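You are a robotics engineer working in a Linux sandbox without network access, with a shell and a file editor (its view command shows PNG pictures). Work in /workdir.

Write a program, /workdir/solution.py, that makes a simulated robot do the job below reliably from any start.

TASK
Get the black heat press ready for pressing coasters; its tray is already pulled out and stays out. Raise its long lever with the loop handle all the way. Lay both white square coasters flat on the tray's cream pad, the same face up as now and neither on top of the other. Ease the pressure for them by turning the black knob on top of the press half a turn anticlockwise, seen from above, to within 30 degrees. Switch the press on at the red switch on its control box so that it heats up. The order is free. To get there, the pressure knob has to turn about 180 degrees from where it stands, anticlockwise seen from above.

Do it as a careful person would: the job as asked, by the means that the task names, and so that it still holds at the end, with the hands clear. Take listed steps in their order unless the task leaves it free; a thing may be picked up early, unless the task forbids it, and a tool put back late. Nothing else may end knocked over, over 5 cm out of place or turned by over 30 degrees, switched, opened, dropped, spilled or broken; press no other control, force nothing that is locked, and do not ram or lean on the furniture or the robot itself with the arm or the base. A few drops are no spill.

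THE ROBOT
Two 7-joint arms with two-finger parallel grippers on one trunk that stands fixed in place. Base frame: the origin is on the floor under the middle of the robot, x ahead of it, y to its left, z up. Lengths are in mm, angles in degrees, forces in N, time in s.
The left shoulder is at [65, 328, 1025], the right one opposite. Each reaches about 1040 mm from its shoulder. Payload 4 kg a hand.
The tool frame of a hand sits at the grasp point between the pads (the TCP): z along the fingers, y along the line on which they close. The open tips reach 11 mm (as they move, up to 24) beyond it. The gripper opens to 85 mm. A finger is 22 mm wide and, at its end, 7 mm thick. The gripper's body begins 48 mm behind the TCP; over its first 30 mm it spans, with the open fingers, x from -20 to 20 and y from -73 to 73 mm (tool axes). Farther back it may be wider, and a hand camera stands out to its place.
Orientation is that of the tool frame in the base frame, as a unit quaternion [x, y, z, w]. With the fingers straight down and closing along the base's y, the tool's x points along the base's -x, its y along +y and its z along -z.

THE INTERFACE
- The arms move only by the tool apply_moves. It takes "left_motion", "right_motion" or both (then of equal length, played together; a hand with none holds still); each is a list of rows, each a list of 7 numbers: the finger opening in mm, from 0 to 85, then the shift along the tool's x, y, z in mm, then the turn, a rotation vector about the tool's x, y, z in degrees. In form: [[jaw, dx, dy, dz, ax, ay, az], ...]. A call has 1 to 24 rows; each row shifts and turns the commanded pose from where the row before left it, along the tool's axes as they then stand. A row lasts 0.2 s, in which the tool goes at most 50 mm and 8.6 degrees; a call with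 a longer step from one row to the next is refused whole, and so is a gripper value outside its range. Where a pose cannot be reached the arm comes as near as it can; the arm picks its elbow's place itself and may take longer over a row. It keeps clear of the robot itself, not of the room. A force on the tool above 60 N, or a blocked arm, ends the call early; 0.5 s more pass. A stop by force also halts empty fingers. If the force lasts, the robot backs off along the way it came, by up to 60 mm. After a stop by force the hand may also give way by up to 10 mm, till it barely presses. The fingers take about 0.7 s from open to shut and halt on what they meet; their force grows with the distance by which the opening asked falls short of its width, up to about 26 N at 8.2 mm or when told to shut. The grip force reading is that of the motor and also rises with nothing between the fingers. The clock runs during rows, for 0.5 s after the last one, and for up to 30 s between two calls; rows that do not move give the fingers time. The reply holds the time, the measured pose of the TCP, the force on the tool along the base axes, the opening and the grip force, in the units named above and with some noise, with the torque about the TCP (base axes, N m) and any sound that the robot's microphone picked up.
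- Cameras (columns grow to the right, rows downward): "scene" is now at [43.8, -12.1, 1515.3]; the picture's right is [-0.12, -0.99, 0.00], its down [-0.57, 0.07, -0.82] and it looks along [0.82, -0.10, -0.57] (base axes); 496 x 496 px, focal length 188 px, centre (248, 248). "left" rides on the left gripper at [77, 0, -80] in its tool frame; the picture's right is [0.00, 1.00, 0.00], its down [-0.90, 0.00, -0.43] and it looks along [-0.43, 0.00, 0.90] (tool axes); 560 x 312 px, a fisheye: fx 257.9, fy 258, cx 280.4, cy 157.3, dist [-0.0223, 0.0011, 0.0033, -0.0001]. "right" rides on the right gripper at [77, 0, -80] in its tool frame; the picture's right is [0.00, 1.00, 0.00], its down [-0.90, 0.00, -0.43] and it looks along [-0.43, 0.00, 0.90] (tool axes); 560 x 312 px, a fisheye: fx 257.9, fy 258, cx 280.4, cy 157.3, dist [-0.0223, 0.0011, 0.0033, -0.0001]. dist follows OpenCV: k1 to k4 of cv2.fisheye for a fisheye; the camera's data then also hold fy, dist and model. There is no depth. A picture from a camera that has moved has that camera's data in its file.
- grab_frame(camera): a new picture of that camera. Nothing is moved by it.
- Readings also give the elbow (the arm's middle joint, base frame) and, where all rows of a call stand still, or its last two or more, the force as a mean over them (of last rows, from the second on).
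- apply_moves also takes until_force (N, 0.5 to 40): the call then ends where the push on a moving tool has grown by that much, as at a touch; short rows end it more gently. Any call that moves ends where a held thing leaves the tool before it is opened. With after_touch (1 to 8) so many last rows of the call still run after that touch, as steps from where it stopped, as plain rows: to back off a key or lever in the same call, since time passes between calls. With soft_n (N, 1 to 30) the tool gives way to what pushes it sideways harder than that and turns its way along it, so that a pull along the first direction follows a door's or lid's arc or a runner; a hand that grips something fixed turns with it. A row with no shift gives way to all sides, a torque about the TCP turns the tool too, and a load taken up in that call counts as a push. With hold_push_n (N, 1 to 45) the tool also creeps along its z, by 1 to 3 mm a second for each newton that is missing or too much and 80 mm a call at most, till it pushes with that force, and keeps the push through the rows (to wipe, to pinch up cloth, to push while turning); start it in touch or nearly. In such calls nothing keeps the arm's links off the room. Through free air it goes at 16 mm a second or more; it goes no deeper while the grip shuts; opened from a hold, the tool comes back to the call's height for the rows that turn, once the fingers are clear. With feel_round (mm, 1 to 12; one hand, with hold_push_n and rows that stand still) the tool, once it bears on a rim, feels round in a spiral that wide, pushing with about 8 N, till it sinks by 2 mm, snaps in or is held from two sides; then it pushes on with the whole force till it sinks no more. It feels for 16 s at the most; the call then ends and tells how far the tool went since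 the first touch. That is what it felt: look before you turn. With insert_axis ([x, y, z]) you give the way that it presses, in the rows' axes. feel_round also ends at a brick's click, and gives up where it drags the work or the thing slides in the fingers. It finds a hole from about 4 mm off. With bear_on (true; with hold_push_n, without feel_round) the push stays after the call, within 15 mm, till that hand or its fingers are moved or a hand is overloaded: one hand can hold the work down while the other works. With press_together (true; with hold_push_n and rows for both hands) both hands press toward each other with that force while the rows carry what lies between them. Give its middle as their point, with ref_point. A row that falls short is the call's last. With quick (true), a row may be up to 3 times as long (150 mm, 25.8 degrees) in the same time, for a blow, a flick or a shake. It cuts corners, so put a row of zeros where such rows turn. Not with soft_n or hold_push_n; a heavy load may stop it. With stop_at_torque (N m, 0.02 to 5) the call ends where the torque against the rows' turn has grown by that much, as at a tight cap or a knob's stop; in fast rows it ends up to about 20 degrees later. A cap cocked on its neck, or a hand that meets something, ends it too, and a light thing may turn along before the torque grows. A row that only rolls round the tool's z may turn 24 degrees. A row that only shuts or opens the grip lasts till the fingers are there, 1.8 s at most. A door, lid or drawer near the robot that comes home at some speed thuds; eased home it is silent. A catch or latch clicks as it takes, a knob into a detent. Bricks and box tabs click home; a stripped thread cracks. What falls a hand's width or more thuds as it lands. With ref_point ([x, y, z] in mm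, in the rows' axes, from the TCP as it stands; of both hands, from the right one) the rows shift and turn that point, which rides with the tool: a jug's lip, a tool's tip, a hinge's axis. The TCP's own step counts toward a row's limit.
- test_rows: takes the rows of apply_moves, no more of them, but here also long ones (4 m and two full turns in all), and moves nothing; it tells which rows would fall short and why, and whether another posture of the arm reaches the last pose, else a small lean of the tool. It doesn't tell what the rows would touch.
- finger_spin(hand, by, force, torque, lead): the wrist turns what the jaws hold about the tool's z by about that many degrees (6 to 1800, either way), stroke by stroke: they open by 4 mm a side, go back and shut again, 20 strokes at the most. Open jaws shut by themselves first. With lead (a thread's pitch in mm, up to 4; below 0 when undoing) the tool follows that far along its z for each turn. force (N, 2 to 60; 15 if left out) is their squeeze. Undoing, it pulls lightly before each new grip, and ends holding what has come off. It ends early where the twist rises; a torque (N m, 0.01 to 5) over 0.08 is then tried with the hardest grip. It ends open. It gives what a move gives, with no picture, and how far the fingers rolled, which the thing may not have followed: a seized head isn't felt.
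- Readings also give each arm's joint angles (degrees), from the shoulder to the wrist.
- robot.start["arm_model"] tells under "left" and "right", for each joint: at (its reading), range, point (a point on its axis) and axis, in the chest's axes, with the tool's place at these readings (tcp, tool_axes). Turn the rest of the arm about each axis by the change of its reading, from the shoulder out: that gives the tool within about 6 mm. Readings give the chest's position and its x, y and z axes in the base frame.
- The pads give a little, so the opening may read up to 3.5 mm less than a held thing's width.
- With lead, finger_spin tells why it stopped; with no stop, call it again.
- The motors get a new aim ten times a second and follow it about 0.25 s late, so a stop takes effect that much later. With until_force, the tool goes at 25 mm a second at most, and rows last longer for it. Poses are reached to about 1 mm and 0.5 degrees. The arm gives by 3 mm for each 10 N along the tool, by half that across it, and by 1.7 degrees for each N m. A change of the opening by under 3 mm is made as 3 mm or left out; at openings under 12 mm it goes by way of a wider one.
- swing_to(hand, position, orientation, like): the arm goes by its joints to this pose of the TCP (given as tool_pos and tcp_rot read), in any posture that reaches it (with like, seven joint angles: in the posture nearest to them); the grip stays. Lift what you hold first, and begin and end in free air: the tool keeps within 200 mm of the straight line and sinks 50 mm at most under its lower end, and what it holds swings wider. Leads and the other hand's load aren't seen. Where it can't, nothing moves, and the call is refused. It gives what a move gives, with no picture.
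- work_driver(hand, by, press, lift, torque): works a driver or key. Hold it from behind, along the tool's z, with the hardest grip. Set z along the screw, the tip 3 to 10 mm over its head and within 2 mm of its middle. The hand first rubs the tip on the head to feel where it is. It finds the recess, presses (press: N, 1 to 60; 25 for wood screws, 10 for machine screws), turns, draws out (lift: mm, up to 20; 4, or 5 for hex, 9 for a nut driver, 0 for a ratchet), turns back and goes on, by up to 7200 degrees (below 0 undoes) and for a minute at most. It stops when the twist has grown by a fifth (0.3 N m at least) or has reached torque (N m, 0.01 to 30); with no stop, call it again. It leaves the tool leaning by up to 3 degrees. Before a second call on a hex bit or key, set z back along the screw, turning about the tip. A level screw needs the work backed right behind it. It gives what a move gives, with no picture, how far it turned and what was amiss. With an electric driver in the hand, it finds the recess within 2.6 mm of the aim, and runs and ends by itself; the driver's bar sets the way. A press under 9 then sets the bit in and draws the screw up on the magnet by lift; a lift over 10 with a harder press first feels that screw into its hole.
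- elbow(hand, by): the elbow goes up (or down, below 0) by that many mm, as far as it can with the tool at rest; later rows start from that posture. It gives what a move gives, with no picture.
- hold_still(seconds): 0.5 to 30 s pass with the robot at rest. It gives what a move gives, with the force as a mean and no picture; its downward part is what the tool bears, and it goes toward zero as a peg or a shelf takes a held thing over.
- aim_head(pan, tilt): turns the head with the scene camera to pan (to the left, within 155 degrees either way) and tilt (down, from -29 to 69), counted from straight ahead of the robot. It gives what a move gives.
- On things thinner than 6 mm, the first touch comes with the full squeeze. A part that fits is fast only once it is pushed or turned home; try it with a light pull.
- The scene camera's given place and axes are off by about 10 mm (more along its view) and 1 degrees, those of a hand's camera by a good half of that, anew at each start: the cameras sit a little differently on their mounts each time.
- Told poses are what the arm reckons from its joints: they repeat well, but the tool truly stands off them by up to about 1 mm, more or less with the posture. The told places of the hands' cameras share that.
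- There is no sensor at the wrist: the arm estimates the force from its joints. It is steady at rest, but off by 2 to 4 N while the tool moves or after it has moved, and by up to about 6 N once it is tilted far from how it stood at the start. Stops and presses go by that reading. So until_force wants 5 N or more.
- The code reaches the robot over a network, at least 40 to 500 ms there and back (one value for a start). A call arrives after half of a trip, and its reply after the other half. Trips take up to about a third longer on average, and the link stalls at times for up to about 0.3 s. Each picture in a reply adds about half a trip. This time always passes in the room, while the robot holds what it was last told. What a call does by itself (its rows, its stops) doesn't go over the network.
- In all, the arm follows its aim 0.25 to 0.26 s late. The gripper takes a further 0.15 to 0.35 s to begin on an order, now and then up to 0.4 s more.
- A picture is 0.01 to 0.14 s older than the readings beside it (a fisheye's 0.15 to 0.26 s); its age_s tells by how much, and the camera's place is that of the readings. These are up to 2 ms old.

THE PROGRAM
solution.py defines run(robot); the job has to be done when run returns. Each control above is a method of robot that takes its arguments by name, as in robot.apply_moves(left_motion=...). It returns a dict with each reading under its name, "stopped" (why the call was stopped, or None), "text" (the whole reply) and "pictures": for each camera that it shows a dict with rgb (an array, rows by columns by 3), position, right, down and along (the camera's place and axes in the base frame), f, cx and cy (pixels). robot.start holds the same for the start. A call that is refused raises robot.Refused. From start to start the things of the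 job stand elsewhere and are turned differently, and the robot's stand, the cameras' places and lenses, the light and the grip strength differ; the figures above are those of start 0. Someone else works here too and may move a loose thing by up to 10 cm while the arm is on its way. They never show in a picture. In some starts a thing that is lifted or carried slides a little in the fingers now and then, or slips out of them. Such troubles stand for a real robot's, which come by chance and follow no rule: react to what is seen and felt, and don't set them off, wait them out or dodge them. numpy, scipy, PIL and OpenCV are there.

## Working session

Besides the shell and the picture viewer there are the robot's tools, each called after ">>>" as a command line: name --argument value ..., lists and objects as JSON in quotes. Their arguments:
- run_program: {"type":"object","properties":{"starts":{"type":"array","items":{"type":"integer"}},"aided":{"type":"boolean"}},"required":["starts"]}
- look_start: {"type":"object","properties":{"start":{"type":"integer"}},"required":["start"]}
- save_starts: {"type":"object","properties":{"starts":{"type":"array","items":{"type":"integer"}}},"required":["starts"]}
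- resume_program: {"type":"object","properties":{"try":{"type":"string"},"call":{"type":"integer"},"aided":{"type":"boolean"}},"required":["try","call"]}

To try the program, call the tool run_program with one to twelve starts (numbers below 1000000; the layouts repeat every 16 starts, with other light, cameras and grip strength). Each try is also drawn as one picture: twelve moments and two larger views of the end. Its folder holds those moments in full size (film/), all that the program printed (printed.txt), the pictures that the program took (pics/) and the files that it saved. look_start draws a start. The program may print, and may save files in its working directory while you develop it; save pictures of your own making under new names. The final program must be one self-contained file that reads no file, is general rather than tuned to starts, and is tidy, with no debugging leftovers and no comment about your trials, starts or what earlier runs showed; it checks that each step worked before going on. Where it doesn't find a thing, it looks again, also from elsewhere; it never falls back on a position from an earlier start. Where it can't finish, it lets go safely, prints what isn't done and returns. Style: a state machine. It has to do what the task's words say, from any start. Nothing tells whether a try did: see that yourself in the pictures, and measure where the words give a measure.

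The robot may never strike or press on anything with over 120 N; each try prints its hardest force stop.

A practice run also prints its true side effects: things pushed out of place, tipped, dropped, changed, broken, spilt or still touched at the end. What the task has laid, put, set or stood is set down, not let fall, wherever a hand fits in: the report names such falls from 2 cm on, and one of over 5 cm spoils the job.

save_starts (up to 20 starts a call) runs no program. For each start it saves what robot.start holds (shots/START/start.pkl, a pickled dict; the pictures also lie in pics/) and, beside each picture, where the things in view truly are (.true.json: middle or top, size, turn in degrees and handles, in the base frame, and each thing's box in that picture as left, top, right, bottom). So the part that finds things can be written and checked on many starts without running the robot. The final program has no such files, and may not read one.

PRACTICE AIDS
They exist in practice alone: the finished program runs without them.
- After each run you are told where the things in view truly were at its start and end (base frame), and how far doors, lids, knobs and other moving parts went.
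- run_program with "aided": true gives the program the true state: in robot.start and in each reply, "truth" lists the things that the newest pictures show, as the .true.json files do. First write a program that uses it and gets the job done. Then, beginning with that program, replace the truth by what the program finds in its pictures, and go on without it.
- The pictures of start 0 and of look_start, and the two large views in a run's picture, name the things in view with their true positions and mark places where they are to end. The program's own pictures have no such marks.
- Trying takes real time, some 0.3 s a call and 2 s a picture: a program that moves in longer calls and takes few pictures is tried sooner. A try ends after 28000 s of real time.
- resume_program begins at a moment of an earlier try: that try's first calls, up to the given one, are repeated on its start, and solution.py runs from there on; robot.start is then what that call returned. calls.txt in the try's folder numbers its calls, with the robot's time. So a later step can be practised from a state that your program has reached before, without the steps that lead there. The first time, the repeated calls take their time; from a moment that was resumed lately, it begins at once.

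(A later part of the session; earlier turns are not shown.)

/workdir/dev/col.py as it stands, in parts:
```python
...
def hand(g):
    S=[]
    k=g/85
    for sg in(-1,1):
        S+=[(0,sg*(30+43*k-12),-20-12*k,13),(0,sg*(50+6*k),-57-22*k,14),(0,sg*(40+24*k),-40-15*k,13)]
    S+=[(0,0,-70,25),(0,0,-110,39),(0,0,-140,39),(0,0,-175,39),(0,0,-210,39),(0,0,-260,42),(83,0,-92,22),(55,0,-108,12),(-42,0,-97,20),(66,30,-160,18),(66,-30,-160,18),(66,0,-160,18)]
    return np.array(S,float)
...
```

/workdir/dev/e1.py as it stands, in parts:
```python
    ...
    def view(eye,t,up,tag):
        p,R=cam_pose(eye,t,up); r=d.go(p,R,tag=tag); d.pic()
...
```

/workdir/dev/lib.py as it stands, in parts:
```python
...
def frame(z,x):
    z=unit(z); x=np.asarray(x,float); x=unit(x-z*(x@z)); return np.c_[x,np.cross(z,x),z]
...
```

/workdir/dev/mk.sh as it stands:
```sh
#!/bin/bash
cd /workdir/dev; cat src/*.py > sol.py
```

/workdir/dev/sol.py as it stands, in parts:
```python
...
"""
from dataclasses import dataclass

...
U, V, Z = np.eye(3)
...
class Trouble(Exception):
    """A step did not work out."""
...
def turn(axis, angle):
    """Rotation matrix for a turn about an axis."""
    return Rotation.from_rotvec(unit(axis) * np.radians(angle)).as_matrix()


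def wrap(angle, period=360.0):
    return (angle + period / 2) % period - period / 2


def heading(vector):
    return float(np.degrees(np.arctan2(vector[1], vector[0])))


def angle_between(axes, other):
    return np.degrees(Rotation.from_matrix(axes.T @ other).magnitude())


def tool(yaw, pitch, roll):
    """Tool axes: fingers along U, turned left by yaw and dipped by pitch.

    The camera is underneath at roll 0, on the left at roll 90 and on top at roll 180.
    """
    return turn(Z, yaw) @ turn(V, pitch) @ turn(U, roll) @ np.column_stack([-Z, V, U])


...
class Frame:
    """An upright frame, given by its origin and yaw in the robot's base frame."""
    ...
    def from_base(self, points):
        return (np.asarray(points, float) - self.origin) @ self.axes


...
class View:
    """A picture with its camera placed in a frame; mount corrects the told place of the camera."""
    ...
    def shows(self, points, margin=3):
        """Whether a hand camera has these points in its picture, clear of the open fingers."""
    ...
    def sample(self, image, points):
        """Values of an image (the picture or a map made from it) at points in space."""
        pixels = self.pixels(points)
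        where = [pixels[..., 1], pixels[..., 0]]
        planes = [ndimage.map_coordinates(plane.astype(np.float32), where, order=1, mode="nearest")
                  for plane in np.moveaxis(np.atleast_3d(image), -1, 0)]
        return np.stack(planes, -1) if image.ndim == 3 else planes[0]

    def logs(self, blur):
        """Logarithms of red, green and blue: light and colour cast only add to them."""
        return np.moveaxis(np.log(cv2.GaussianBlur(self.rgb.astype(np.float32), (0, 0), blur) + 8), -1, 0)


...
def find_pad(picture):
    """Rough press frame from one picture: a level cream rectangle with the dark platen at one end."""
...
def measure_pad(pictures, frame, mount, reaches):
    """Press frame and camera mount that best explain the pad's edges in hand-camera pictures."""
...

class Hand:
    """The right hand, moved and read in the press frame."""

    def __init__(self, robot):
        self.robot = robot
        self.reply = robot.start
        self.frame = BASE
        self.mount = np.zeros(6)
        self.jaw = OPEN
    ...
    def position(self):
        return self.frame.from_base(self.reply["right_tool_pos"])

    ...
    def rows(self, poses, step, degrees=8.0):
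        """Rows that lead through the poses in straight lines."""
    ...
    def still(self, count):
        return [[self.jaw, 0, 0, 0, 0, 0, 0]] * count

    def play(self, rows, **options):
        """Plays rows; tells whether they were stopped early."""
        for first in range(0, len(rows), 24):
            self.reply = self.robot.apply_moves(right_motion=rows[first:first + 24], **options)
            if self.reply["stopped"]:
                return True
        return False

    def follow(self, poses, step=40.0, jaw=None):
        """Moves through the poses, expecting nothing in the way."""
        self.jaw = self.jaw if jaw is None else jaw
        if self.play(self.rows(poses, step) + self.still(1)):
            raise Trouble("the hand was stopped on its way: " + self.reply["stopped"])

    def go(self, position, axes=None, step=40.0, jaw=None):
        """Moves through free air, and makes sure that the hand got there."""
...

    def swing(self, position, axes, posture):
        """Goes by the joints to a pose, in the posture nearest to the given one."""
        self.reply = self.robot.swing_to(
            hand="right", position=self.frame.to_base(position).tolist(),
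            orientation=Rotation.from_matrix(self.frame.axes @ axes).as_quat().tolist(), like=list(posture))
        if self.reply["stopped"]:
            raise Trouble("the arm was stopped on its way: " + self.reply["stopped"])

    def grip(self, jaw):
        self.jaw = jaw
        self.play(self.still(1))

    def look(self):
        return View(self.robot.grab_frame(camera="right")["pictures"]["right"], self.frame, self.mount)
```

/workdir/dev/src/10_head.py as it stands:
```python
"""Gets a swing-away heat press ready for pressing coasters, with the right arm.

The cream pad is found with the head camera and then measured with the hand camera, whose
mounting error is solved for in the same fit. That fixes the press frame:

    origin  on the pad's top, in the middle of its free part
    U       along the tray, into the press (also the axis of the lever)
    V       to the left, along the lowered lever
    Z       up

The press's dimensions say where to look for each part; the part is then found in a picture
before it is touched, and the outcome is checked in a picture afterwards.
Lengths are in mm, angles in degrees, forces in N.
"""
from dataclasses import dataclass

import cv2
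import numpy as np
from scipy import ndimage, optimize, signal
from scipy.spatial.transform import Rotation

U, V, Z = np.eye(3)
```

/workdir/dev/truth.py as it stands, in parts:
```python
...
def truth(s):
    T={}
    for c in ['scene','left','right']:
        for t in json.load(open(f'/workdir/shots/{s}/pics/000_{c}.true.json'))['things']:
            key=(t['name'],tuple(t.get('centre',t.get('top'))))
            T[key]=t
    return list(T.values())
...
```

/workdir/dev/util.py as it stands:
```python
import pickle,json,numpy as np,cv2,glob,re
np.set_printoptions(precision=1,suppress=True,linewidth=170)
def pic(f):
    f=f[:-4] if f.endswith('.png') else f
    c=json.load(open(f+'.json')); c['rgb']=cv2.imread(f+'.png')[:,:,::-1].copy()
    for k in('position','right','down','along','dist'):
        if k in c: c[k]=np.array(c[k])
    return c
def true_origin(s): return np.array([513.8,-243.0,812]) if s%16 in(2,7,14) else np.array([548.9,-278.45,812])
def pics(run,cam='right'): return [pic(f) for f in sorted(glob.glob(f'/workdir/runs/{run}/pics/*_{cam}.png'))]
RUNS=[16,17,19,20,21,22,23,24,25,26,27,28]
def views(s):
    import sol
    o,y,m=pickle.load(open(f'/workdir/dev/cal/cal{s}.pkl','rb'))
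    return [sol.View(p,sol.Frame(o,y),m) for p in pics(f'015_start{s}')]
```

View /workdir/dev/a.png

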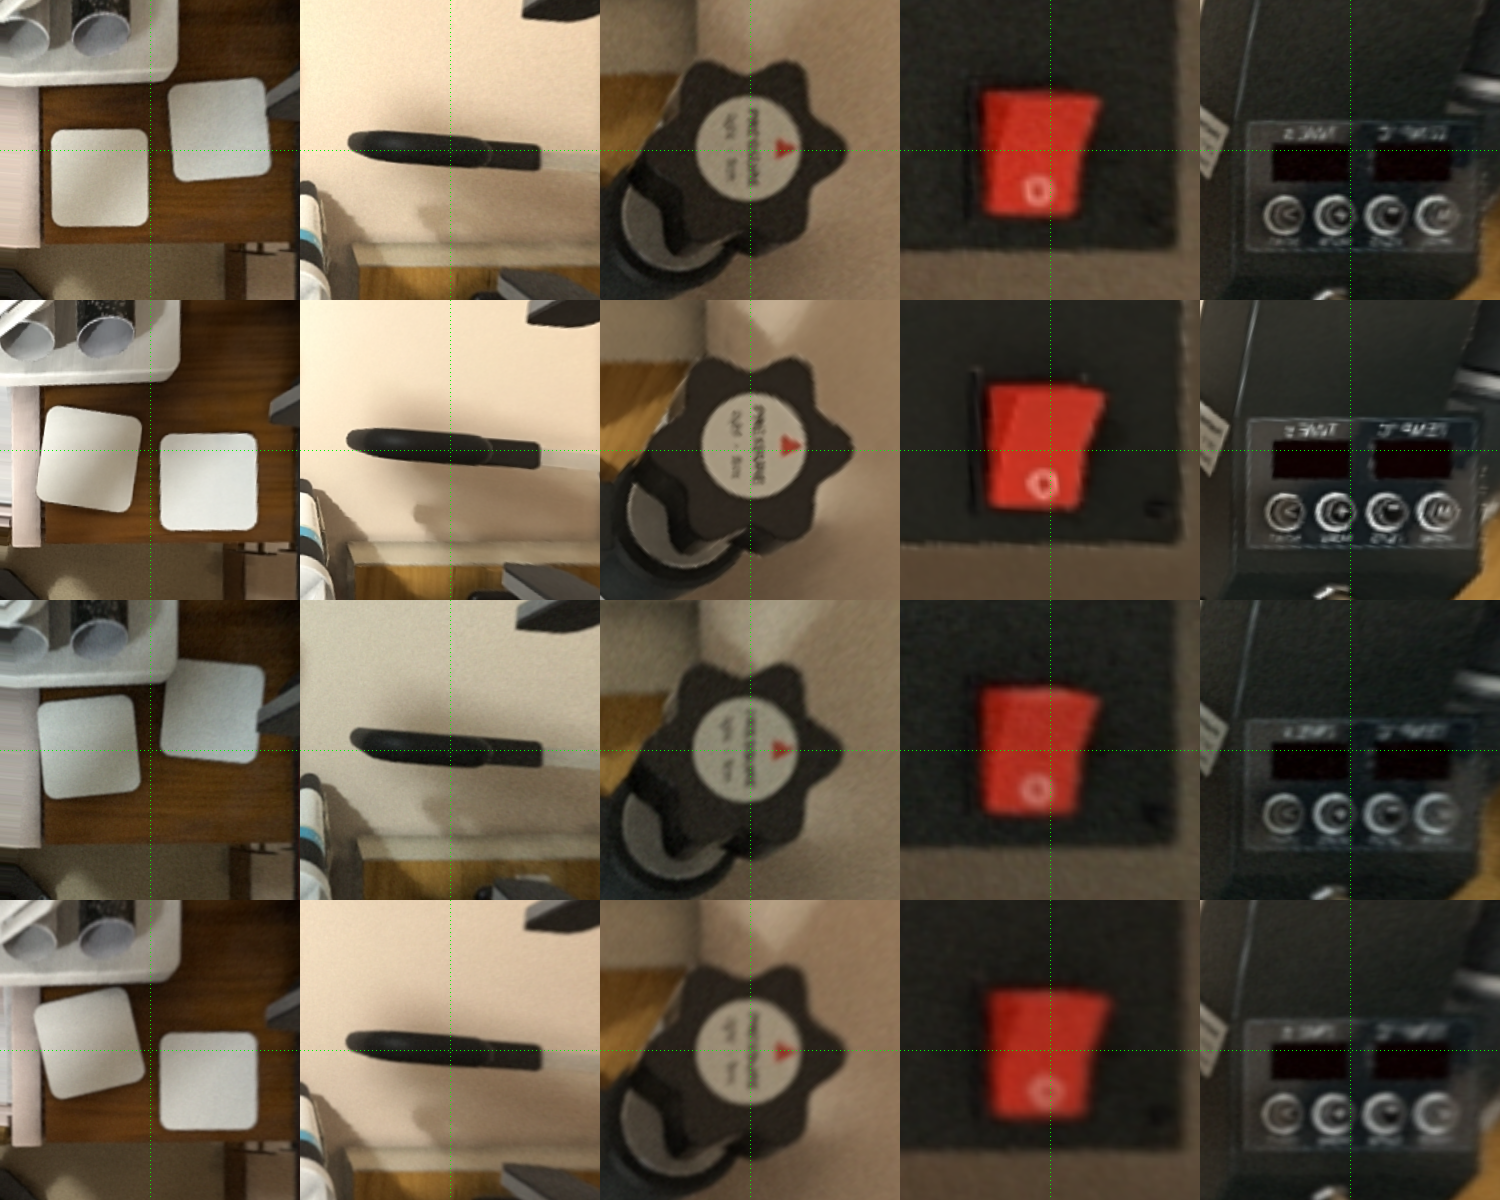

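```bash
cd /workdir/dev; cat > src/20_dims.py <<'E'
# The press, in the press frame.
PAD_WIDTH = 294.0
PAD_FRONT = -127.5                          # U of the pad's free end
PAD_REAR = 185.0                            # U at which the platen begins to hide the pad
TABLE = -92.0                               # Z of the top that the press stands on
LEVER_PIVOT = np.array([375.0, 0.0, 288.0])
LEVER_SLOPE = 5.3                           # of the lowered lever
LEVER_TRAVEL = 75.0
LOOP_HALF_WIDTH = 50.0                      # from the lever to either bar of the loop
LOOP_RADIUS = 206.0                         # from the pivot to the middle of those bars
KNOB_TOP = np.array([375.0, -218.0, 346.0])
LABEL_RADIUS = 17.5
SWITCH = np.array([193.0, -213.0, 124.0])
DISPLAY = np.array([263.0, -161.0, 190.0])
DISPLAY_UP = np.array([0.0, -0.6, 0.8])

# The coasters.
SIDE = 95.0
THICKNESS = 5.0
CORNER_RADIUS = 10.0

# The hand.
OPEN = 85.0
MOUNT_SPREAD = np.array([5, 5, 5, 0.6, 0.6, 0.6])   # expected error of the camera's told place
FINGERS_BELOW = 0.14                        # where the open fingers show in its picture,
FINGERS_BESIDE = 0.24                       # as tangents off the optical axis
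E
python3 - <<'E'
s=open('src/30_geometry.py').read()
s=s.replace('''def angle_between(''','''def grid(centre, first, second, half_first, half_second, step):
    """Evenly spaced points on a rectangle, indexed along its first and second direction."""
    a, b = (np.arange(-half, half + step / 2, step) for half in (half_first, half_second))
    return np.asarray(centre, float) + a[:, None, None] * first + b[None, :, None] * second


def angle_between(''')
open('src/30_geometry.py','w').write(s)
E
cat > src/50_controls.py <<'E'

# ---------------------------------------------------------------------------- reading the controls

def lever_point(angle, along_axis, radius):
    """A point in the plane of the loop, with the lever raised by an angle."""
    return LEVER_PIVOT + along_axis * U + radius * turn(U, angle + LEVER_SLOPE) @ V


def lever_angle(view):
    """How far the lever is raised, from its black loop against the wall; None if it is not seen."""
    brightness = view.logs(0.8)[1]
    angles, contrasts = np.arange(-6.0, LEVER_TRAVEL + 8, 0.25), []
    for angle in angles:
        bars = np.array([lever_point(angle, side * LOOP_HALF_WIDTH, LOOP_RADIUS + extra)
                         for side in (-1, 1) for extra in (-20, 0, 20)])
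        across = turn(U, angle + LEVER_SLOPE) @ Z
        samples = view.sample(brightness, bars + np.array([-22, -15, -8, 0, 8, 15, 22])[:, None, None] * across)
        contrast = np.minimum(samples[:2].mean(0), samples[5:].mean(0)) - samples[2:5].mean(0)
        contrasts.append(contrast.mean() if view.shows(bars).all() else 0.0)
    contrasts = np.array(contrasts)
    return float(angles[contrasts > 0.9 * contrasts.max()].mean()) if contrasts.max() > 0.5 else None


def find_knob(view):
    """Middle of the knob's white label and the heading of the red arrow on it; None if not seen."""
    points = grid(KNOB_TOP, U, V, 60, 60, 0.5)
    red, green, _ = (view.sample(plane, points) for plane in view.logs(0.6))
    radius = np.linalg.norm(grid((0, 0, 0), U, V, 26, 26, 0.5), axis=-1)
    label = np.abs(radius - LABEL_RADIUS + 2.5) < 2.5
    rim = np.abs(radius - LABEL_RADIUS - 2.5) < 2.5
    contrast = cv2.filter2D(red, -1, (label / label.sum() - rim / rim.sum()).astype(np.float32))
    middle = points[np.unravel_index(contrast.argmax(), contrast.shape)]
    on_label = np.linalg.norm(points - middle, axis=-1) < LABEL_RADIUS - 1.5
    redness = (red - green)[on_label]
    redness -= np.median(redness)
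    if contrast.max() < 0.4 or redness.max() < 0.2:
        return None
    weight = np.maximum(redness - redness.max() / 2, 0)
    return middle, heading(weight @ (points[on_label] - middle))


def find_switch(view):
    """Middle of the red rocker; None if it is not seen."""
    points = grid(SWITCH, V, Z, 35, 35, 0.5)
    red, green, _ = view.logs(0.8)
    blobs, _ = ndimage.label(view.sample(red - green, points) > 0.7)
    areas = np.bincount(blobs.ravel())[1:] * 0.5 ** 2
    if len(areas) == 0 or not 250 < areas.max() < 1000:
        return None
    return points[blobs == areas.argmax() + 1].mean(0)


def display_is_lit(view):
    """Whether the control box shows its red digits."""
    red, green, _ = np.moveaxis(view.sample(view.rgb, grid(DISPLAY, U, DISPLAY_UP, 46, 13, 1.0)), -1, 0)
    return bool((red - green > 40).sum() > 80)
E
cat > src/60_coasters.py <<'E'

# ---------------------------------------------------------------------------- finding the coasters

@dataclass
class Coaster:
    middle: np.ndarray      # of its top
    yaw: float

    @property
    def half_span(self):
        """How far it reaches from its middle along U or V."""
        angle = np.radians(self.yaw)
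        return (SIDE / 2 - CORNER_RADIUS) * (abs(np.cos(angle)) + abs(np.sin(angle))) + CORNER_RADIUS


def find_coasters(view, centre, half_u, half_v, sides_needed=2.2):
    """White squares lying within a level rectangle round centre, the clearest first."""
    step = 1.5
    points = grid(centre, U, V, half_u, half_v, step)
    red, _, blue = np.moveaxis(view.sample(view.rgb, points), -1, 0)
    seen = view.shows(points)
    white = 2 * blue - red
    slope = np.stack(np.gradient(ndimage.gaussian_filter(white, 1.3)), -1)
    slope *= (seen / (ndimage.maximum_filter(np.linalg.norm(slope, axis=-1), 5) + 2.0))[..., None]
    offsets = grid((0, 0, 0), U, V, 45 * step, 45 * step, step)
    yaws, scores = np.arange(-45.0, 45.0, 1.5), []
    for yaw in yaws:
        score = np.zeros(white.shape, np.float32)
        for quarter in range(4):
            inward, along, _ = turn(Z, yaw + 90 * quarter).T
            side = np.maximum(1 - np.abs(offsets @ inward + SIDE / 2) / step, 0)
            side *= np.abs(offsets @ along) < SIDE / 2 - CORNER_RADIUS
            rise = np.maximum(slope @ inward[:2] - np.abs(slope @ along[:2]), 0).astype(np.float32)
            score += cv2.filter2D(rise, -1, (side / side.sum()).astype(np.float32), borderType=cv2.BORDER_CONSTANT)
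        scores.append(score)
    best, best_yaw, found = np.max(scores, 0), yaws[np.argmax(scores, 0)], []
    while best.max() > 0.75 * sides_needed:
        at = np.unravel_index(best.argmax(), best.shape)
        local = np.abs((points - points[at]) @ turn(Z, best_yaw[at])).max(-1)
        face = white[seen & (local < SIDE / 2 - 5)]
        is_white = np.percentile(face, 30) > 0.2 * np.percentile(white[seen], 98)
        if DEBUG: print('   cand',points[at][:2],best_yaw[at],round(float(best.max()),2),round(np.percentile(face, 30) / np.percentile(white[seen], 98),2))
        if is_white:
            found.append(Coaster(points[at], float(best_yaw[at])))
        best[local < (SIDE - 20 if is_white else 15)] = 0
    return found


def find_table_edge(view):
    """U of the front edge of the brown top beside the press; None if it is not seen."""
    points = grid((PAD_REAR - 20, PAD_WIDTH / 2 + 100, TABLE), U, V, 70, 80, 0.5)
    red, _, blue = view.logs(0.8)
    brown = view.sample(red - blue, points)
    rise = np.clip(brown[10:] - brown[:-10], -1.0, 1.0).mean(1)
    if DEBUG: print('   edge',rise.max())
    if rise.max() < 0.15:
        return None
    near_peak = (rise > 0.7 * rise.max()) & (np.abs(np.arange(len(rise)) - rise.argmax()) < 12)
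    return float(points[5:-5, 0, 0][near_peak].mean())
DEBUG=0
E
./mk.sh; cat > t.py <<'E'
from util import *
import sol,time
from truth import truth
sol.DEBUG=0
for s in RUNS:
    W=views(s); T=sol.Frame(true_origin(s),44.6)
    tr=[(T.from_base(t['centre'])[:2],round(sol.wrap(t['yaw']-44.6,90),1)) for t in truth(s) if t['name']=='blank coaster']
    t=time.time(); C=sol.find_coasters(W[7],(255,220,-87),175,160); t=time.time()-t
    err=[(c.middle[:2]-x[0],round(sol.wrap(c.yaw-x[1],90),1)) for c in C for x in tr if np.linalg.norm(c.middle[:2]-x[0])<20]
    k=sol.find_knob(W[10])
    print(s,len(C),err,round(t,1),'edge',sol.find_table_edge(W[7]),'lev',sol.lever_angle(W[9]),'knob',k[0]-sol.KNOB_TOP,round(k[1]),'sw',sol.find_switch(W[12]),sol.display_is_lit(W[11]))
sol.DEBUG=1
for s in (22,28):
  W=views(s)
  for i in (7,8): sol.find_coasters(W[i],(255,220,-87),175,160,1.2); sol.find_table_edge(W[i])
v=sol.View(pics('011_start0')[-1],sol.Frame(true_origin(0),44.6)); print(sol.display_is_lit(v)); sol.find_coasters(v,(25,0,5),190,190,1.2)
E
python3 t.py
```

```text
16 2 [(array([-0.9,  0.2]), -0.4), (array([ 0.4, -0.5]), 0.1)] 0.6 edge 157.25 lev 0.0 knob [0.5 0.5 0. ] -90 sw [ 193.  -210.7  125.2] False
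17 2 [(array([-0.3, -1.2]), -0.4), (array([-0.4, -1. ]), 0.1)] 0.5 edge 157.25 lev -0.25 knob [0. 1. 0.] -92 sw [ 193.  -212.   124.8] False
19 2 [(array([-0.3, -0.6]), -0.9), (array([-1.2, -0.9]), -0.4)] 0.5 edge 157.0 lev 0.125 knob [1. 1. 0.] -92 sw [ 193.  -210.9  126.9] False
20 2 [(array([ 0.3, -0.9]), 1.1), (array([0.3, 0.1]), 0.1)] 0.5 edge 157.5 lev -0.125 knob [ 0.  -0.5  0. ] -90 sw [ 193.  -210.6  126. ] False
21 2 [(array([-0.5, -1.7]), -0.9), (array([ 0.3, -0.9]), 1.1)] 0.6 edge None lev -0.4375 knob [1.  0.5 0. ] -92 sw [ 193.  -211.1  125.2] False
22 2 [(array([ 0.5, -3.1]), 0.1), (array([ 0.3, -0.9]), -0.4)] 0.6 edge 158.5 lev 0.0 knob [-0.5  0.5  0. ] -91 sw [ 193.  -212.3  125. ] False
23 2 [(array([-0.6, -0.9]), -0.4), (array([-0.9, -2.3]), 0.1)] 0.6 edge 157.25 lev 0.5 knob [ 1. -1.  0.] -91 sw [ 193.  -211.3  127.3] False
24 2 [(array([-0.7, -1.7]), 0.1), (array([-1.2, -0.9]), -0.4)] 0.6 edge 156.25 lev 0.0 knob [0.5 0.5 0. ] -91 sw [ 193.  -211.9  125.5] False
25 2 [(array([ 1. , -1.5]), -0.4), (array([ 0.3, -0.9]), 1.1)] 0.6 edge 157.25 lev 0.5 knob [ 1.5 -1.   0. ] -91 sw [ 193.  -211.6  126.6] False
26 2 [(array([ 0.3, -2.8]), -0.4), (array([ 0.3, -2.4]), -0.4)] 0.6 edge 157.0 lev 0.125 knob [1. 0. 0.] -92 sw [ 193.  -211.2  126.2] False
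27 2 [(array([-0.9,  0.2]), -0.4), (array([-1.2,  0.1]), -0.4)] 0.6 edge 157.5 lev 0.5 knob [2.  0.5 0. ] -92 sw [ 193.  -210.3  126.5] False
28 2 [(array([ 0.3, -1.6]), 0.6), (array([-0.7, -1. ]), -0.4)] 0.6 edge 156.75 lev -0.25 knob [0. 2. 0.] -90 sw [ 193.  -210.3  125.9] False
   cand [255.5 291. ] 13.5 3.29 0.59
   cand [218.  175.5] 0.0 3.08 0.87
   cand [362.  250.5] 0.0 1.49 0.36
   cand [113.  130.5] -1.5 1.24 -0.01
   cand [111.5 207. ] 1.5 1.23 0.0
   cand [111.5 285. ] 0.0 1.13 0.04
   cand [137.  130.5] -1.5 0.98 -0.09
   cand [359. 348.] 3.0 0.93 0.61
   edge 0.4873663
   cand [255.5 292.5] 13.5 3.28 0.62
   cand [218.  175.5] 0.0 2.51 0.65
   cand [369.5 243. ] 1.5 1.35 0.56
   cand [111.5 111. ] 1.5 1.12 0.06
   cand [111.5 130.5] 1.5 1.06 0.05
   cand [110.  280.5] 1.5 0.95 0.03
   cand [110. 243.] 0.0 0.92 0.0
   cand [110. 297.] 0.0 0.91 0.04
   cand [366.5 324. ] 1.5 0.91 0.64
   edge 0.3899741
   cand [252.5 291. ] 6.0 3.29 0.62
   cand [287. 171.] -6.0 2.19 0.63
   cand [360.5 252. ] 1.5 1.51 0.41
   cand [110. 276.] 1.5 1.2 0.09
   cand [111.5 132. ] 1.5 1.2 0.03
   cand [110. 201.] 1.5 1.16 0.04
   cand [108.5 294. ] 0.0 1.06 0.1
   cand [135.5 132. ] 1.5 0.97 -0.09
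   edge 0.5177501
   cand [252.5 291. ] 6.0 3.04 0.64
   cand [287. 171.] -6.0 1.61 0.54
   cand [368. 246.] 1.5 1.44 0.59
   cand [110.  109.5] 1.5 1.07 0.13
   cand [108.5 270. ] 1.5 1.07 0.07
   cand [110. 126.] 0.0 1.02 0.12
   cand [108.5 288. ] 1.5 0.95 0.08
   cand [108.5 237. ] 0.0 0.92 0.05
   edge 0.44069245
True
   cand [ 165. -100.] 1.5 1.44 0.8
```

```bash
cd /workdir/dev; cat > t.py <<'E'
from util import *
import sol
from sol import *
W=views(21); v=W[7]
p=grid((165,247,-92),U,V,70,80,.5); r,g,b=v.logs(.8)
x=v.sample(r-b,p); print(x.mean(1)[::10].round(2).tolist()); print(v.sample(b,p).mean(1)[::10].round(2).tolist())
cv2.imwrite('a.png',cv2.resize(v.rgb[:,:,::-1],None,fx=1.5,fy=1.5))
E
python3 t.py
```

```text
[0.5600000023841858, 0.5600000023841858, 0.5699999928474426, 0.5699999928474426, 0.5699999928474426, 0.5799999833106995, 0.5899999737739563, 0.6000000238418579, 0.6100000143051147, 0.6100000143051147, 0.6100000143051147, 0.6100000143051147, 0.5099999904632568, 0.6299999952316284, 0.6600000262260437, 0.4000000059604645, 0.3400000035762787, 0.33000001311302185, 0.33000001311302185, 0.3400000035762787, 0.3400000035762787, 0.3400000035762787, 0.3400000035762787, 0.3400000035762787, 0.3499999940395355, 0.36000001430511475, 0.3499999940395355, 0.3499999940395355, 0.3700000047683716]
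[4.0, 3.9800000190734863, 3.950000047683716, 3.930000066757202, 3.9100000858306885, 3.859999895095825, 3.819999933242798, 3.7699999809265137, 3.740000009536743, 3.7300000190734863, 3.7200000286102295, 3.7300000190734863, 4.079999923706055, 4.139999866485596, 4.150000095367432, 4.579999923706055, 4.75, 4.739999771118164, 4.71999979019165, 4.71999979019165, 4.699999809265137, 4.690000057220459, 4.670000076293945, 4.659999847412109, 4.650000095367432, 4.619999885559082, 4.619999885559082, 4.610000133514404, 4.590000152587891]
```

View /workdir/dev/a.png

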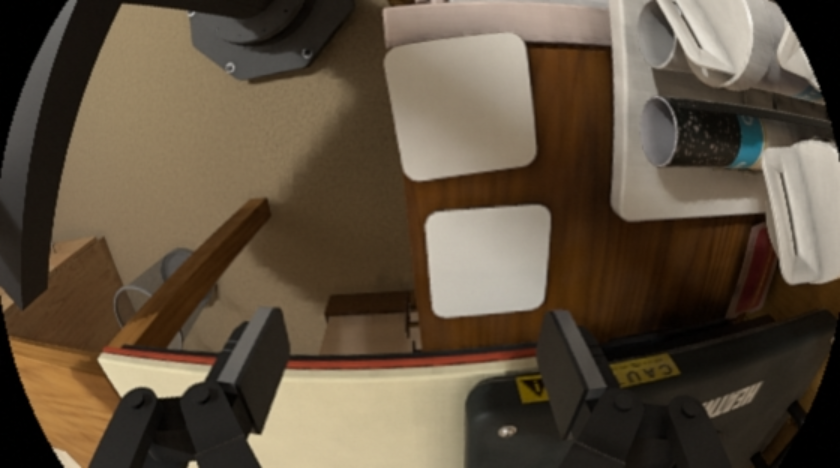

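```bash
cd /workdir/dev; python3 - <<'E'
s=open('src/60_coasters.py').read()
i=s.index('def find_coasters')
s=s[:i]+'''def find_coasters(view, centre, half_u, half_v, least_match=1.6):
    """White squares whose middles lie within a level rectangle round centre, the clearest first.

    Each side that shows clearly adds about 0.8 to a square's match.
    """
    step, border = 1.5, 67.5
    points = grid(centre, U, V, half_u + border, half_v + border, step)
    red, _, blue = np.moveaxis(view.sample(view.rgb, points), -1, 0)
    seen = view.shows(points)
    white = 2 * blue - red
    slope = np.stack(np.gradient(ndimage.gaussian_filter(white, 1.3)), -1)
    slope *= (seen / (ndimage.maximum_filter(np.linalg.norm(slope, axis=-1), 5) + 2.0))[..., None]
    offsets = grid((0, 0, 0), U, V, border, border, step)
    yaws, matches = np.arange(-45.0, 45.0, 1.5), []
    for yaw in yaws:
        match = np.zeros(white.shape, np.float32)
        for quarter in range(4):
            inward, along, _ = turn(Z, yaw + 90 * quarter).T
            side = np.maximum(1 - np.abs(offsets @ inward + SIDE / 2) / step, 0)
            side *= np.abs(offsets @ along) < SIDE / 2 - CORNER_RADIUS
            rise = np.maximum(slope @ inward[:2] - np.abs(slope @ along[:2]), 0).astype(np.float32)
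            match += cv2.filter2D(rise, -1, (side / side.sum()).astype(np.float32))
        matches.append(match)
    best = np.max(matches, 0) * (np.abs(points - centre)[..., :2] <= (half_u, half_v)).all(-1)
    best_yaw, found = yaws[np.argmax(matches, 0)], []
    while best.max() > least_match:
        at = np.unravel_index(best.argmax(), best.shape)
        off_middle = np.abs((points - points[at]) @ turn(Z, best_yaw[at])).max(-1)
        face = white[seen & (off_middle < SIDE / 2 - 5)]
        is_white = len(face) > 0 and np.percentile(face, 30) > 0.2 * np.percentile(white[seen], 98)
        if DEBUG: log('   cand',points[at][:2],best_yaw[at],round(float(best.max()),2),is_white)
        if is_white:
            found.append(Coaster(points[at], float(best_yaw[at])))
        best[off_middle < (SIDE - 20 if is_white else 15)] = 0
    return found


def find_table_edge(view):
    """U of the front edge of the brown top beside the press; None if it is not seen."""
    points = grid((PAD_REAR - 15, PAD_WIDTH / 2 + 100, TABLE), U, V, 60, 85, 0.5)
    red, _, blue = view.logs(0.8)
    brown = view.sample(red - blue, points)
    rise = np.clip(brown[10:] - brown[:-10] - 0.1, 0.0, 0.6).mean(1)
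    peaks, shape = signal.find_peaks(rise, height=0.07, prominence=0.06, width=0)
    if DEBUG: log('   edge',points[5:-5, 0, 0][peaks],rise[peaks].round(2).tolist())
    if len(peaks) == 0:
        return None
    return float(points[5, 0, 0] + 0.5 * (shape["left_ips"][0] + shape["right_ips"][0]) / 2)
DEBUG=0
'''
open('src/60_coasters.py','w').write(s)
E
cat > src/75_pinch.py <<'E'

class Pinch:
    """Hand poses for taking a coaster by its overhanging faces and for laying it down again.

    The coaster tips about its far edge. The fingers come in from the front left, one above it
    and one below, and are dipped by `tilt`; the coaster's own slope may be less than that.
    """
    HEADING = -20.0         # of the fingers; it keeps the wrist clear of the shoulder
    OVERLAP = 27.0          # how far they reach onto the coaster

    def __init__(self, coaster, table_edge):
        forward = turn(Z, self.HEADING) @ U
        tips = coaster.middle - forward * (coaster.middle[0] - table_edge + 8) / forward[0]
        self.half_span = coaster.half_span
        self.far_edge = coaster.middle + self.half_span * U - THICKNESS * Z
        self.to_near_edge = (tips - self.OVERLAP * forward - self.far_edge) * (1, 1, 0)

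    def pose(self, far_edge, tilt, slope=None, jaw=THICKNESS, swivel=0.0):
        """The pose in which the lower finger bears the coaster's near edge."""
        tilted = turn(Z, swivel) @ turn(V, tilt)
        axes = tilted @ tool(self.HEADING, 0, 90)
        near_edge = far_edge + turn(Z, swivel) @ turn(V, tilt if slope is None else slope) @ self.to_near_edge
        return near_edge + axes[:, 2] * (self.OVERLAP - finger_reach(jaw)) + tilted[:, 2] * jaw / 2, axes
E
python3 - <<'E'
s=open('/workdir/dev/src/70_hand.py').read()
s=s.replace('''class Hand:''','''def finger_reach(jaw):
    """How far the fingertips reach beyond the TCP at this opening."""
    return float(np.interp(jaw, [0, 20, 40, 60, 85], [24.5, 24.0, 22.0, 18.5, 11.0]))


def tip_offset(axes, direction):
    """From the TCP to the spot of the shut fingertips that leads in a direction."""
    lead = direction @ axes
    return axes @ np.array([np.clip(40 * lead[0], -11, 11), np.clip(40 * lead[1], -7, 7), finger_reach(0)])


class Hand:''')
s=s.replace('''    def swing(''','''    def feel(self, poses, step, force, then=()):
        """Moves slowly through the poses till the push has grown by force; tells whether it did."""
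        if then:
            return self.play(self.rows(poses, step) + list(then), until_force=force, after_touch=len(then))
        return self.play(self.rows(poses, step), until_force=force)

    def swing(''')
open('/workdir/dev/src/70_hand.py','w').write(s)
E
cat > src/80_job.py <<'E'

# ---------------------------------------------------------------------------- the job

# Places for the hand: position, axes and, where the arm swings there, its posture.
OVER_PAD = ((30, 45, 300), tool(0, 80, 90), (-28, 40, -75, 80, 40, 86, 95))
ROUND_PAD = [((-20, 0, 130), tool(0, 90, 10)), ((-20, -15, 110), tool(0, 90, 90)),
             ((-60, -30, 220), tool(0, 85, 180)), ((-45, 0, 95), tool(0, 60, 180)),
             ((50, 0, 190), tool(0, 45, 180))]
BESIDE_TRAY = ((130, 200, 220), tool(-5, 60, 90), (-22, 40, -88, 102, 60, 56, 48))
OVER_TABLE = [((165, 245, 85), tool(-5, 90, 90)), ((150, 240, 10), tool(-5, 80, 90)),
              ((110, 235, 60), tool(-20, 60, 90)), ((130, 270, 150), tool(0, 90, 90))]
BEFORE_DISPLAY = ((80, -80, 218), tool(-35, 30, 110), (-49, 48, -82, 119, 125, 44, -25))
BEFORE_SWITCH = ((100, -200, 140), tool(-12, 15, 90))
LEVER_POSTURES = np.array([(-15, 80, -98, 126, 163, 63, 0), (-43, 59, -104, 95, 115, 17, -52)])
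KNOB_POSTURE = (0, 65, -74, 60, 120, 50, -60)

KNOB_GOAL = 180.0
KNOB_YAWS = (-56.0, -15.0)      # between which the hand is clear of the lever and the control box
PAD_SPOTS = [np.array([u, v, THICKNESS]) for u, v in ((50, -64), (35, 64), (-45, -64), (-40, 64))]
PAD_ROOM = (115.0, 130.0)       # half the size of the part of the pad where coasters belong
TRIES = 4


class State(Enum):
    FIND_PRESS = auto()
    MEASURE_PRESS = auto()
    RAISE_LEVER = auto()
    TURN_KNOB = auto()
    CHECK_PAD = auto()
    FIND_COASTER = auto()
    SLIDE_COASTER = auto()
    PICK_COASTER = auto()
    LAY_COASTER = auto()
    SWITCH_ON = auto()
    REVIEW = auto()
    DONE = auto()


class Job:
    """Each state is the method of its name, which returns the next state."""

    def __init__(self, robot):
        self.robot = robot
        self.hand = Hand(robot)
        self.failures = Counter()
        self.lever = 0.0
        self.arrow = None
        self.knob_turned = 0.0
        self.table_edge = None
        self.on_pad = []
        self.coaster = None
        self.pinch = None
        self.slides = 0

    # ------------------------------------------------------------------------ the press

    def find_press(self):
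        frame = find_pad(self.robot.grab_frame(camera="scene")["pictures"]["scene"])
        if frame is None:
            raise Trouble("the press's pad is not in sight")
        self.hand.frame = frame
        return State.MEASURE_PRESS

    def measure_press(self):
        hand = self.hand
        hand.swing(*OVER_PAD)
        pictures = [hand.look().picture]
        hand.frame, _ = measure_pad(pictures, hand.frame, hand.mount, reaches=(70, 20))
        for pose in ROUND_PAD:
            hand.go(*pose)
            pictures.append(hand.look().picture)
        hand.frame, hand.mount = measure_pad(pictures, hand.frame, hand.mount, reaches=(25, 8, 4))
        return State.RAISE_LEVER

    # ------------------------------------------------------------------------ the lever

    @staticmethod
    def lever_pose(angle, stand_off=0.0):
        """The fingers above and below the loop's near bar, or that far in front of it."""
        return lever_point(angle, -LOOP_HALF_WIDTH - 3 - stand_off, LOOP_RADIUS), tool(0, 0, 90 + LEVER_SLOPE + angle)

    def lever_arc(self, start, end, stand_off=0.0):
        return [self.lever_pose(angle, stand_off) for angle in np.linspace(start, end, int(abs(end - start) / 2.5) + 2)[1:]]

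    def face_lever(self):
        share = np.clip(self.lever / LEVER_TRAVEL, 0, 1)
        self.hand.go(*BESIDE_TRAY[:2], jaw=OPEN)
        self.hand.swing(*self.lever_pose(self.lever, 95), np.array([1 - share, share]) @ LEVER_POSTURES)

    def read_lever(self):
        """Measures the lever's angle, looking first where it was last known to be."""
        for guess in (self.lever, LEVER_TRAVEL / 2, LEVER_TRAVEL, 0.0):
            self.hand.follow(self.lever_arc(self.lever, guess, 95), jaw=OPEN)
            angle = lever_angle(self.hand.look())
            self.lever = guess if angle is None else angle
            if angle is not None:
                return
        raise Trouble("the lever's loop is not in sight")

    def raise_lever(self):
        hand = self.hand
        self.face_lever()
        self.read_lever()
        if self.lever < LEVER_TRAVEL - 2:
            hand.go(*self.lever_pose(self.lever, 60), jaw=55)
            hand.go(*self.lever_pose(self.lever), step=15)
            hand.grip(28)
            if self.lever < LEVER_TRAVEL - 8:
                hand.follow(self.lever_arc(self.lever, LEVER_TRAVEL - 7))
            for force in (15, 25, 35):
                hand.feel(self.lever_arc(self.lever_reached(), LEVER_TRAVEL + 5), step=1.5, force=force)
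                if self.lever_reached() > LEVER_TRAVEL + 0.5:
                    break
            self.lever = min(self.lever_reached(), LEVER_TRAVEL)
            hand.grip(55)
            hand.go(*self.lever_pose(self.lever, 95), step=25)
            self.read_lever()
        if self.lever < LEVER_TRAVEL - 2:
            raise Trouble(f"the lever stands at {self.lever:.0f} of {LEVER_TRAVEL:.0f} degrees")
        return State.TURN_KNOB

    def lever_reached(self):
        """The angle round the lever's pivot at which the hand is."""
        return heading((self.hand.position - LEVER_PIVOT)[1:]) - LEVER_SLOPE

    # ------------------------------------------------------------------------ the knob

    @staticmethod
    def knob_pose(top, yaw, stand_off=0.0):
        """The fingers on either side of the knob, or drawn back and up from it."""
        axes = tool(yaw, 22, 180)
        return top - 8 * Z + stand_off * (0.3 * Z - axes[:, 2]), axes

    def read_knob(self):
        """Follows the arrow on the knob's label; returns the label's middle, or None if not seen."""
        seen = find_knob(self.hand.look())
        if seen is None:
            return None
        top, arrow = seen
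        self.knob_turned += 0.0 if self.arrow is None else wrap(arrow - self.arrow)
        self.arrow = arrow
        return top

    def turn_knob(self):
        hand = self.hand
        hand.swing(*self.knob_pose(KNOB_TOP, -45, 70), KNOB_POSTURE)
        for yaw, stand_off in ((-45, 70), (-30, 50), (-55, 100)):
            hand.go(*self.knob_pose(KNOB_TOP, yaw, stand_off), jaw=OPEN)
            top = self.read_knob()
            if top is not None:
                break
        else:
            raise Trouble("the knob's label is not in sight")
        hand.go(*self.knob_pose(top, KNOB_YAWS[0], 50))
        for _ in range(14):
            if abs(KNOB_GOAL - self.knob_turned) < 8:
                break
            self.knob_stroke(top)
        hand.go(*self.knob_pose(top, heading(hand.axes[:, 2]), 70), step=20)
        if abs(KNOB_GOAL - self.knob_turned) > 15:
            raise Trouble(f"the knob has turned by {self.knob_turned:.0f} of {KNOB_GOAL:.0f} degrees")
        hand.go((200, -80, 400), tool(-35, 30, 150))
        return State.CHECK_PAD

    def knob_stroke(self, top):
        """Grips the knob, turns it toward the goal as far as the hand has room, and lets go."""
        hand = self.hand
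        start = KNOB_YAWS[0] if self.knob_turned < KNOB_GOAL else np.mean(KNOB_YAWS)
        hand.go(*self.knob_pose(top, start), step=15)
        hand.grip(0)
        if not 55 < hand.gap < 76 or self.read_knob() is None:
            raise Trouble("the fingers are not on the knob")
        end = np.clip(start + 1.1 * (KNOB_GOAL - self.knob_turned), *KNOB_YAWS)
        hand.follow([self.knob_pose(top, yaw) for yaw in np.linspace(start, end, 10)[1:]])
        hand.grip(OPEN)
        if self.read_knob() is None:
            raise Trouble("the knob's label is not in sight")

    # ------------------------------------------------------------------------ the coasters

    def check_pad(self):
        self.hand.grip(OPEN)
        self.hand.swing(*OVER_PAD)
        self.on_pad = find_coasters(self.hand.look(), np.array([25, 0, THICKNESS]), 150, 145)
        return State.SWITCH_ON if len(self.on_pad) >= 2 else State.FIND_COASTER

    def pick_place(self, coaster):
        """Where a coaster has to lie for picking: over the table's edge, but safely balanced."""
        return np.array([self.table_edge + 13, np.clip(coaster.middle[1], 265, 295), coaster.middle[2]])

    def find_coaster(self):
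        hand = self.hand
        if hand.position[1] < PAD_WIDTH / 2:
            hand.go(*BESIDE_TRAY[:2])
        for pose in OVER_TABLE:
            hand.go(*pose, jaw=OPEN)
            view = hand.look()
            self.table_edge = self.table_edge or find_table_edge(view)
            found = find_coasters(view, np.array([245, 210, TABLE + THICKNESS]), 100, 130)
            if found and self.table_edge:
                break
        else:
            raise Trouble("no coaster is in sight beside the press")
        self.coaster = min(found, key=lambda c: np.abs(c.middle - self.pick_place(c)) @ (1, 2.5, 0))
        off = self.coaster.middle - self.pick_place(self.coaster)
        return State.PICK_COASTER if abs(off[0]) < 4.5 and abs(off[1]) < 12 else State.SLIDE_COASTER

    def look_again(self, coaster):
        """The same coaster as the hand camera sees it now; None if it is not near its old place."""
        found = find_coasters(self.hand.look(), coaster.middle, 24, 24, least_match=1.1)
        return found[0] if found else None

    def slide_coaster(self):
        """Draws the coaster toward the table's edge with the shut fingertips on its top."""
        hand, coaster = self.hand, self.coaster
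        self.slides += 1
        if self.slides > 12:
            raise Trouble("a coaster does not follow the finger")
        own_axes = turn(Z, coaster.yaw)
        wanted = np.array([min(coaster.middle[0] + 4, 255), max(coaster.middle[1], 208), coaster.middle[2]])
        spot = coaster.middle + own_axes @ np.clip((wanted - coaster.middle) @ own_axes, -36, 36)
        axes = tool(-15, 62, 90)
        contact = spot - tip_offset(axes, -Z)
        hand.go(contact + 70 * Z - 20 * U, axes, jaw=0)
        hand.go(contact + 10 * Z, step=20)
        self.look_again(coaster)
        if not hand.feel([(contact - 12 * Z, axes)], step=2, force=7):
            raise Trouble("the finger met nothing")
        press = dict(hold_push_n=7, insert_axis=(-Z @ axes).tolist())
        hand.play(hand.still(3), **press)
        self.look_again(coaster)
        shift = self.pick_place(coaster) - coaster.middle
        shift[0] = max(shift[0], self.table_edge + 12 - spot[0])
        hand.play(hand.rows([(hand.position + shift, hand.axes)], step=4), **press)
        self.look_again(Coaster(coaster.middle + shift, coaster.yaw))
        hand.follow([(hand.position + 15 * Z, axes)], step=5)
        hand.go(hand.position + 60 * Z, axes)
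        return State.FIND_COASTER

    def pick_coaster(self):
        hand = self.hand
        pinch = Pinch(self.coaster, self.table_edge)
        edge = pinch.far_edge
        under, axes = pinch.pose(edge, 18, slope=4)
        hand.go(under + 80 * Z, turn(V, 32) @ axes, jaw=45)
        self.look_again(self.coaster)
        hand.go(under - 40 * U + 20 * Z, turn(V, 12) @ axes)
        self.look_again(self.coaster)
        hand.go(under - 40 * U, axes, step=20)
        hand.go(under, axes, step=8)
        hand.follow([pinch.pose(edge, 18, slope=14)], step=4)
        hand.grip(0)
        if not 2.5 < hand.gap < 10:
            raise Trouble("the fingers missed the coaster")
        hand.follow([pinch.pose(edge + 6 * Z, 20)], step=4)
        self.pinch = pinch
        return State.LAY_COASTER

    def lay_coaster(self):
        hand, pinch = self.hand, self.pinch
        spot = next(spot for spot in PAD_SPOTS if all(np.linalg.norm(spot - c.middle) > 120 for c in self.on_pad))
        swivel, tilt, height = 25.0, 42.0, 18.0
        forward = turn(Z, swivel) @ U
        edge = spot + pinch.half_span * forward - THICKNESS * Z
        hand.follow([pinch.pose(pinch.far_edge * (1, 1, 0) + height * Z, tilt),
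                     pinch.pose(np.array([175, 215, height]), tilt),
                     pinch.pose(edge + height * Z, tilt, swivel=swivel)], step=25)
        hand.go(*pinch.pose(edge + 10 * Z, tilt, swivel=swivel))
        hand.look()
        hand.feel([pinch.pose(edge - 1 * Z, tilt, swivel=swivel)], step=1.5, force=6)
        self.pinch = None
        hand.grip(20)
        hand.follow([pinch.pose(edge, tilt, slope, 20, swivel) for slope in (36, 33, 30)])
        hand.grip(30)
        hand.follow([pinch.pose(edge, tilt, slope, 30, swivel) for slope in (25, 21, 17)])
        hand.follow([(hand.position - 40 * forward, hand.axes)], step=3)
        hand.go(hand.position + 120 * Z)
        return State.CHECK_PAD

    # ------------------------------------------------------------------------ the switch

    def switch_on(self):
        hand = self.hand
        hand.swing(*BEFORE_DISPLAY)
        for force in (15, 28, 40, None):
            if display_is_lit(hand.look()):
                return State.REVIEW
            if force is None:
                raise Trouble("the display stays dark")
            hand.go(*BEFORE_SWITCH, jaw=OPEN)
            rocker = find_switch(hand.look())
            if rocker is None:
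                raise Trouble("the red switch is not in sight")
            axes = BEFORE_SWITCH[1]
            contact = rocker + 9 * Z - V - tip_offset(axes, U) * (1, 0, 1) - axes[1, 2] * finger_reach(0) * V
            hand.go(contact - 60 * U, axes, jaw=0)
            hand.go(contact - 14 * U, axes, step=15)
            hand.feel([(contact + 14 * U, axes)], step=2, force=force, then=[[0, 0, 0, -5, 0, 0, 0]] * 2)
            hand.go(contact - 70 * U, axes)
            hand.go(*BEFORE_DISPLAY[:2], jaw=OPEN)

    def review(self):
        self.face_lever()
        self.read_lever()
        self.hand.swing(*OVER_PAD)
        self.hand.look()
        return State.DONE


def run(robot):
    job, state = Job(robot), State.FIND_PRESS
    while state is not State.DONE:
        try:
            state = getattr(job, state.name.lower())()
        except (Trouble, robot.Refused) as trouble:
            print(state.name, trouble)
            return
E
sed -i 's/^from dataclasses import dataclass/from collections import Counter\nfrom dataclasses import dataclass\nfrom enum import Enum, auto/' src/10_head.py
cat > hooks.py <<'E'

# ---- dev hooks
np.set_printoptions(precision=1,suppress=True,linewidth=220)
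DEBUG=1
_N=[0]
def log(*a):
    with open('log.txt','a') as f: print(*a,file=f)
class _Spy:
    def __init__(s,r): s._r=r; s.start=r.start; s.Refused=r.Refused; s.job=None
    def __getattr__(s,n):
        f=getattr(s._r,n)
        def g(**k):
            import sys
            fr=sys._getframe(1); who=[]
            while fr:
                if fr.f_code.co_name in dir(Job) and not fr.f_code.co_name.startswith('_'): who.append('%s:%d'%(fr.f_code.co_name,fr.f_lineno))
                fr=fr.f_back
            l=f(**k); _N[0]+=1; F=_H[0].frame
            if n=='grab_frame': log(_N[0],who[:1],'PIC',k); return l
            R=F.axes.T@Rotation.from_quat(l['right_tcp_rot']).as_matrix()
            extra=[x[:170] for x in l['text'].split('\n') if not x.startswith(('left_','right_','chest','head ','time_s','pictures')) and 'joints allow' not in x]
            log(_N[0],who[:1],n[:5],len(k.get('right_motion',[])),'t',l['time_s'],F.from_base(l['right_tool_pos']),'yp',round(heading(R[:,2])),round(np.degrees(np.arcsin(-R[2,2]))),'F',np.array(l['right_wrist_force'])@F.axes,'T',round(float(np.linalg.norm(l['right_torque'])),2),'g',l['right_finger_gap'],'q',[round(x) for x in l['right_joint angles']],*extra)
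            return l
        return g
_H=[None]; _init=Hand.__init__
def _i(s,r): _init(s,r); _H[0]=s
Hand.__init__=_i
def _wrap(name):
    f=globals()[name]
    def g(*a,**k):
        r=f(*a,**k); log('   ',name,'->',r); return r
    globals()[name]=g
for _n in('find_pad','measure_pad','lever_angle','find_knob','find_switch','display_is_lit','find_table_edge'): _wrap(_n)
_run=run
def run(robot): _run(_Spy(robot))
E
cat > dev.sh <<'E'
#!/bin/bash
cd /workdir/dev; ./mk.sh; cat sol.py hooks.py $1 > ../solution.py; python3 -m py_compile ../solution.py
E
chmod +x dev.sh; ./dev.sh; cat > t.py <<'E'
from util import *
import sol
sol.DEBUG=1; sol.log=print
for s in RUNS: print(s,sol.find_table_edge(views(s)[7]))
E
python3 t.py
```

```text
   edge [157.] [0.46000000834465027]
16 157.18989542442077
   edge [157.] [0.17000000178813934]
17 157.35067464952442
   edge [157.] [0.44999998807907104]
19 157.0064247686742
   edge [157.5] [0.36000001430511475]
20 157.5125398061199
   edge [157.5] [0.14000000059604645]
21 157.52964084694423
   edge [158.5] [0.38999998569488525]
22 158.5504310922033
   edge [157.] [0.38999998569488525]
23 157.12335103809323
   edge [156.5] [0.47999998927116394]
24 156.31503247453426
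   edge [157.5] [0.4000000059604645]
25 157.36710216555437
   edge [157.] [0.4099999964237213]
26 157.05829402707303
   edge [157.5] [0.41999998688697815]
27 157.52119126713043
   edge [157.] [0.4099999964237213]
28 156.73857591787328
```

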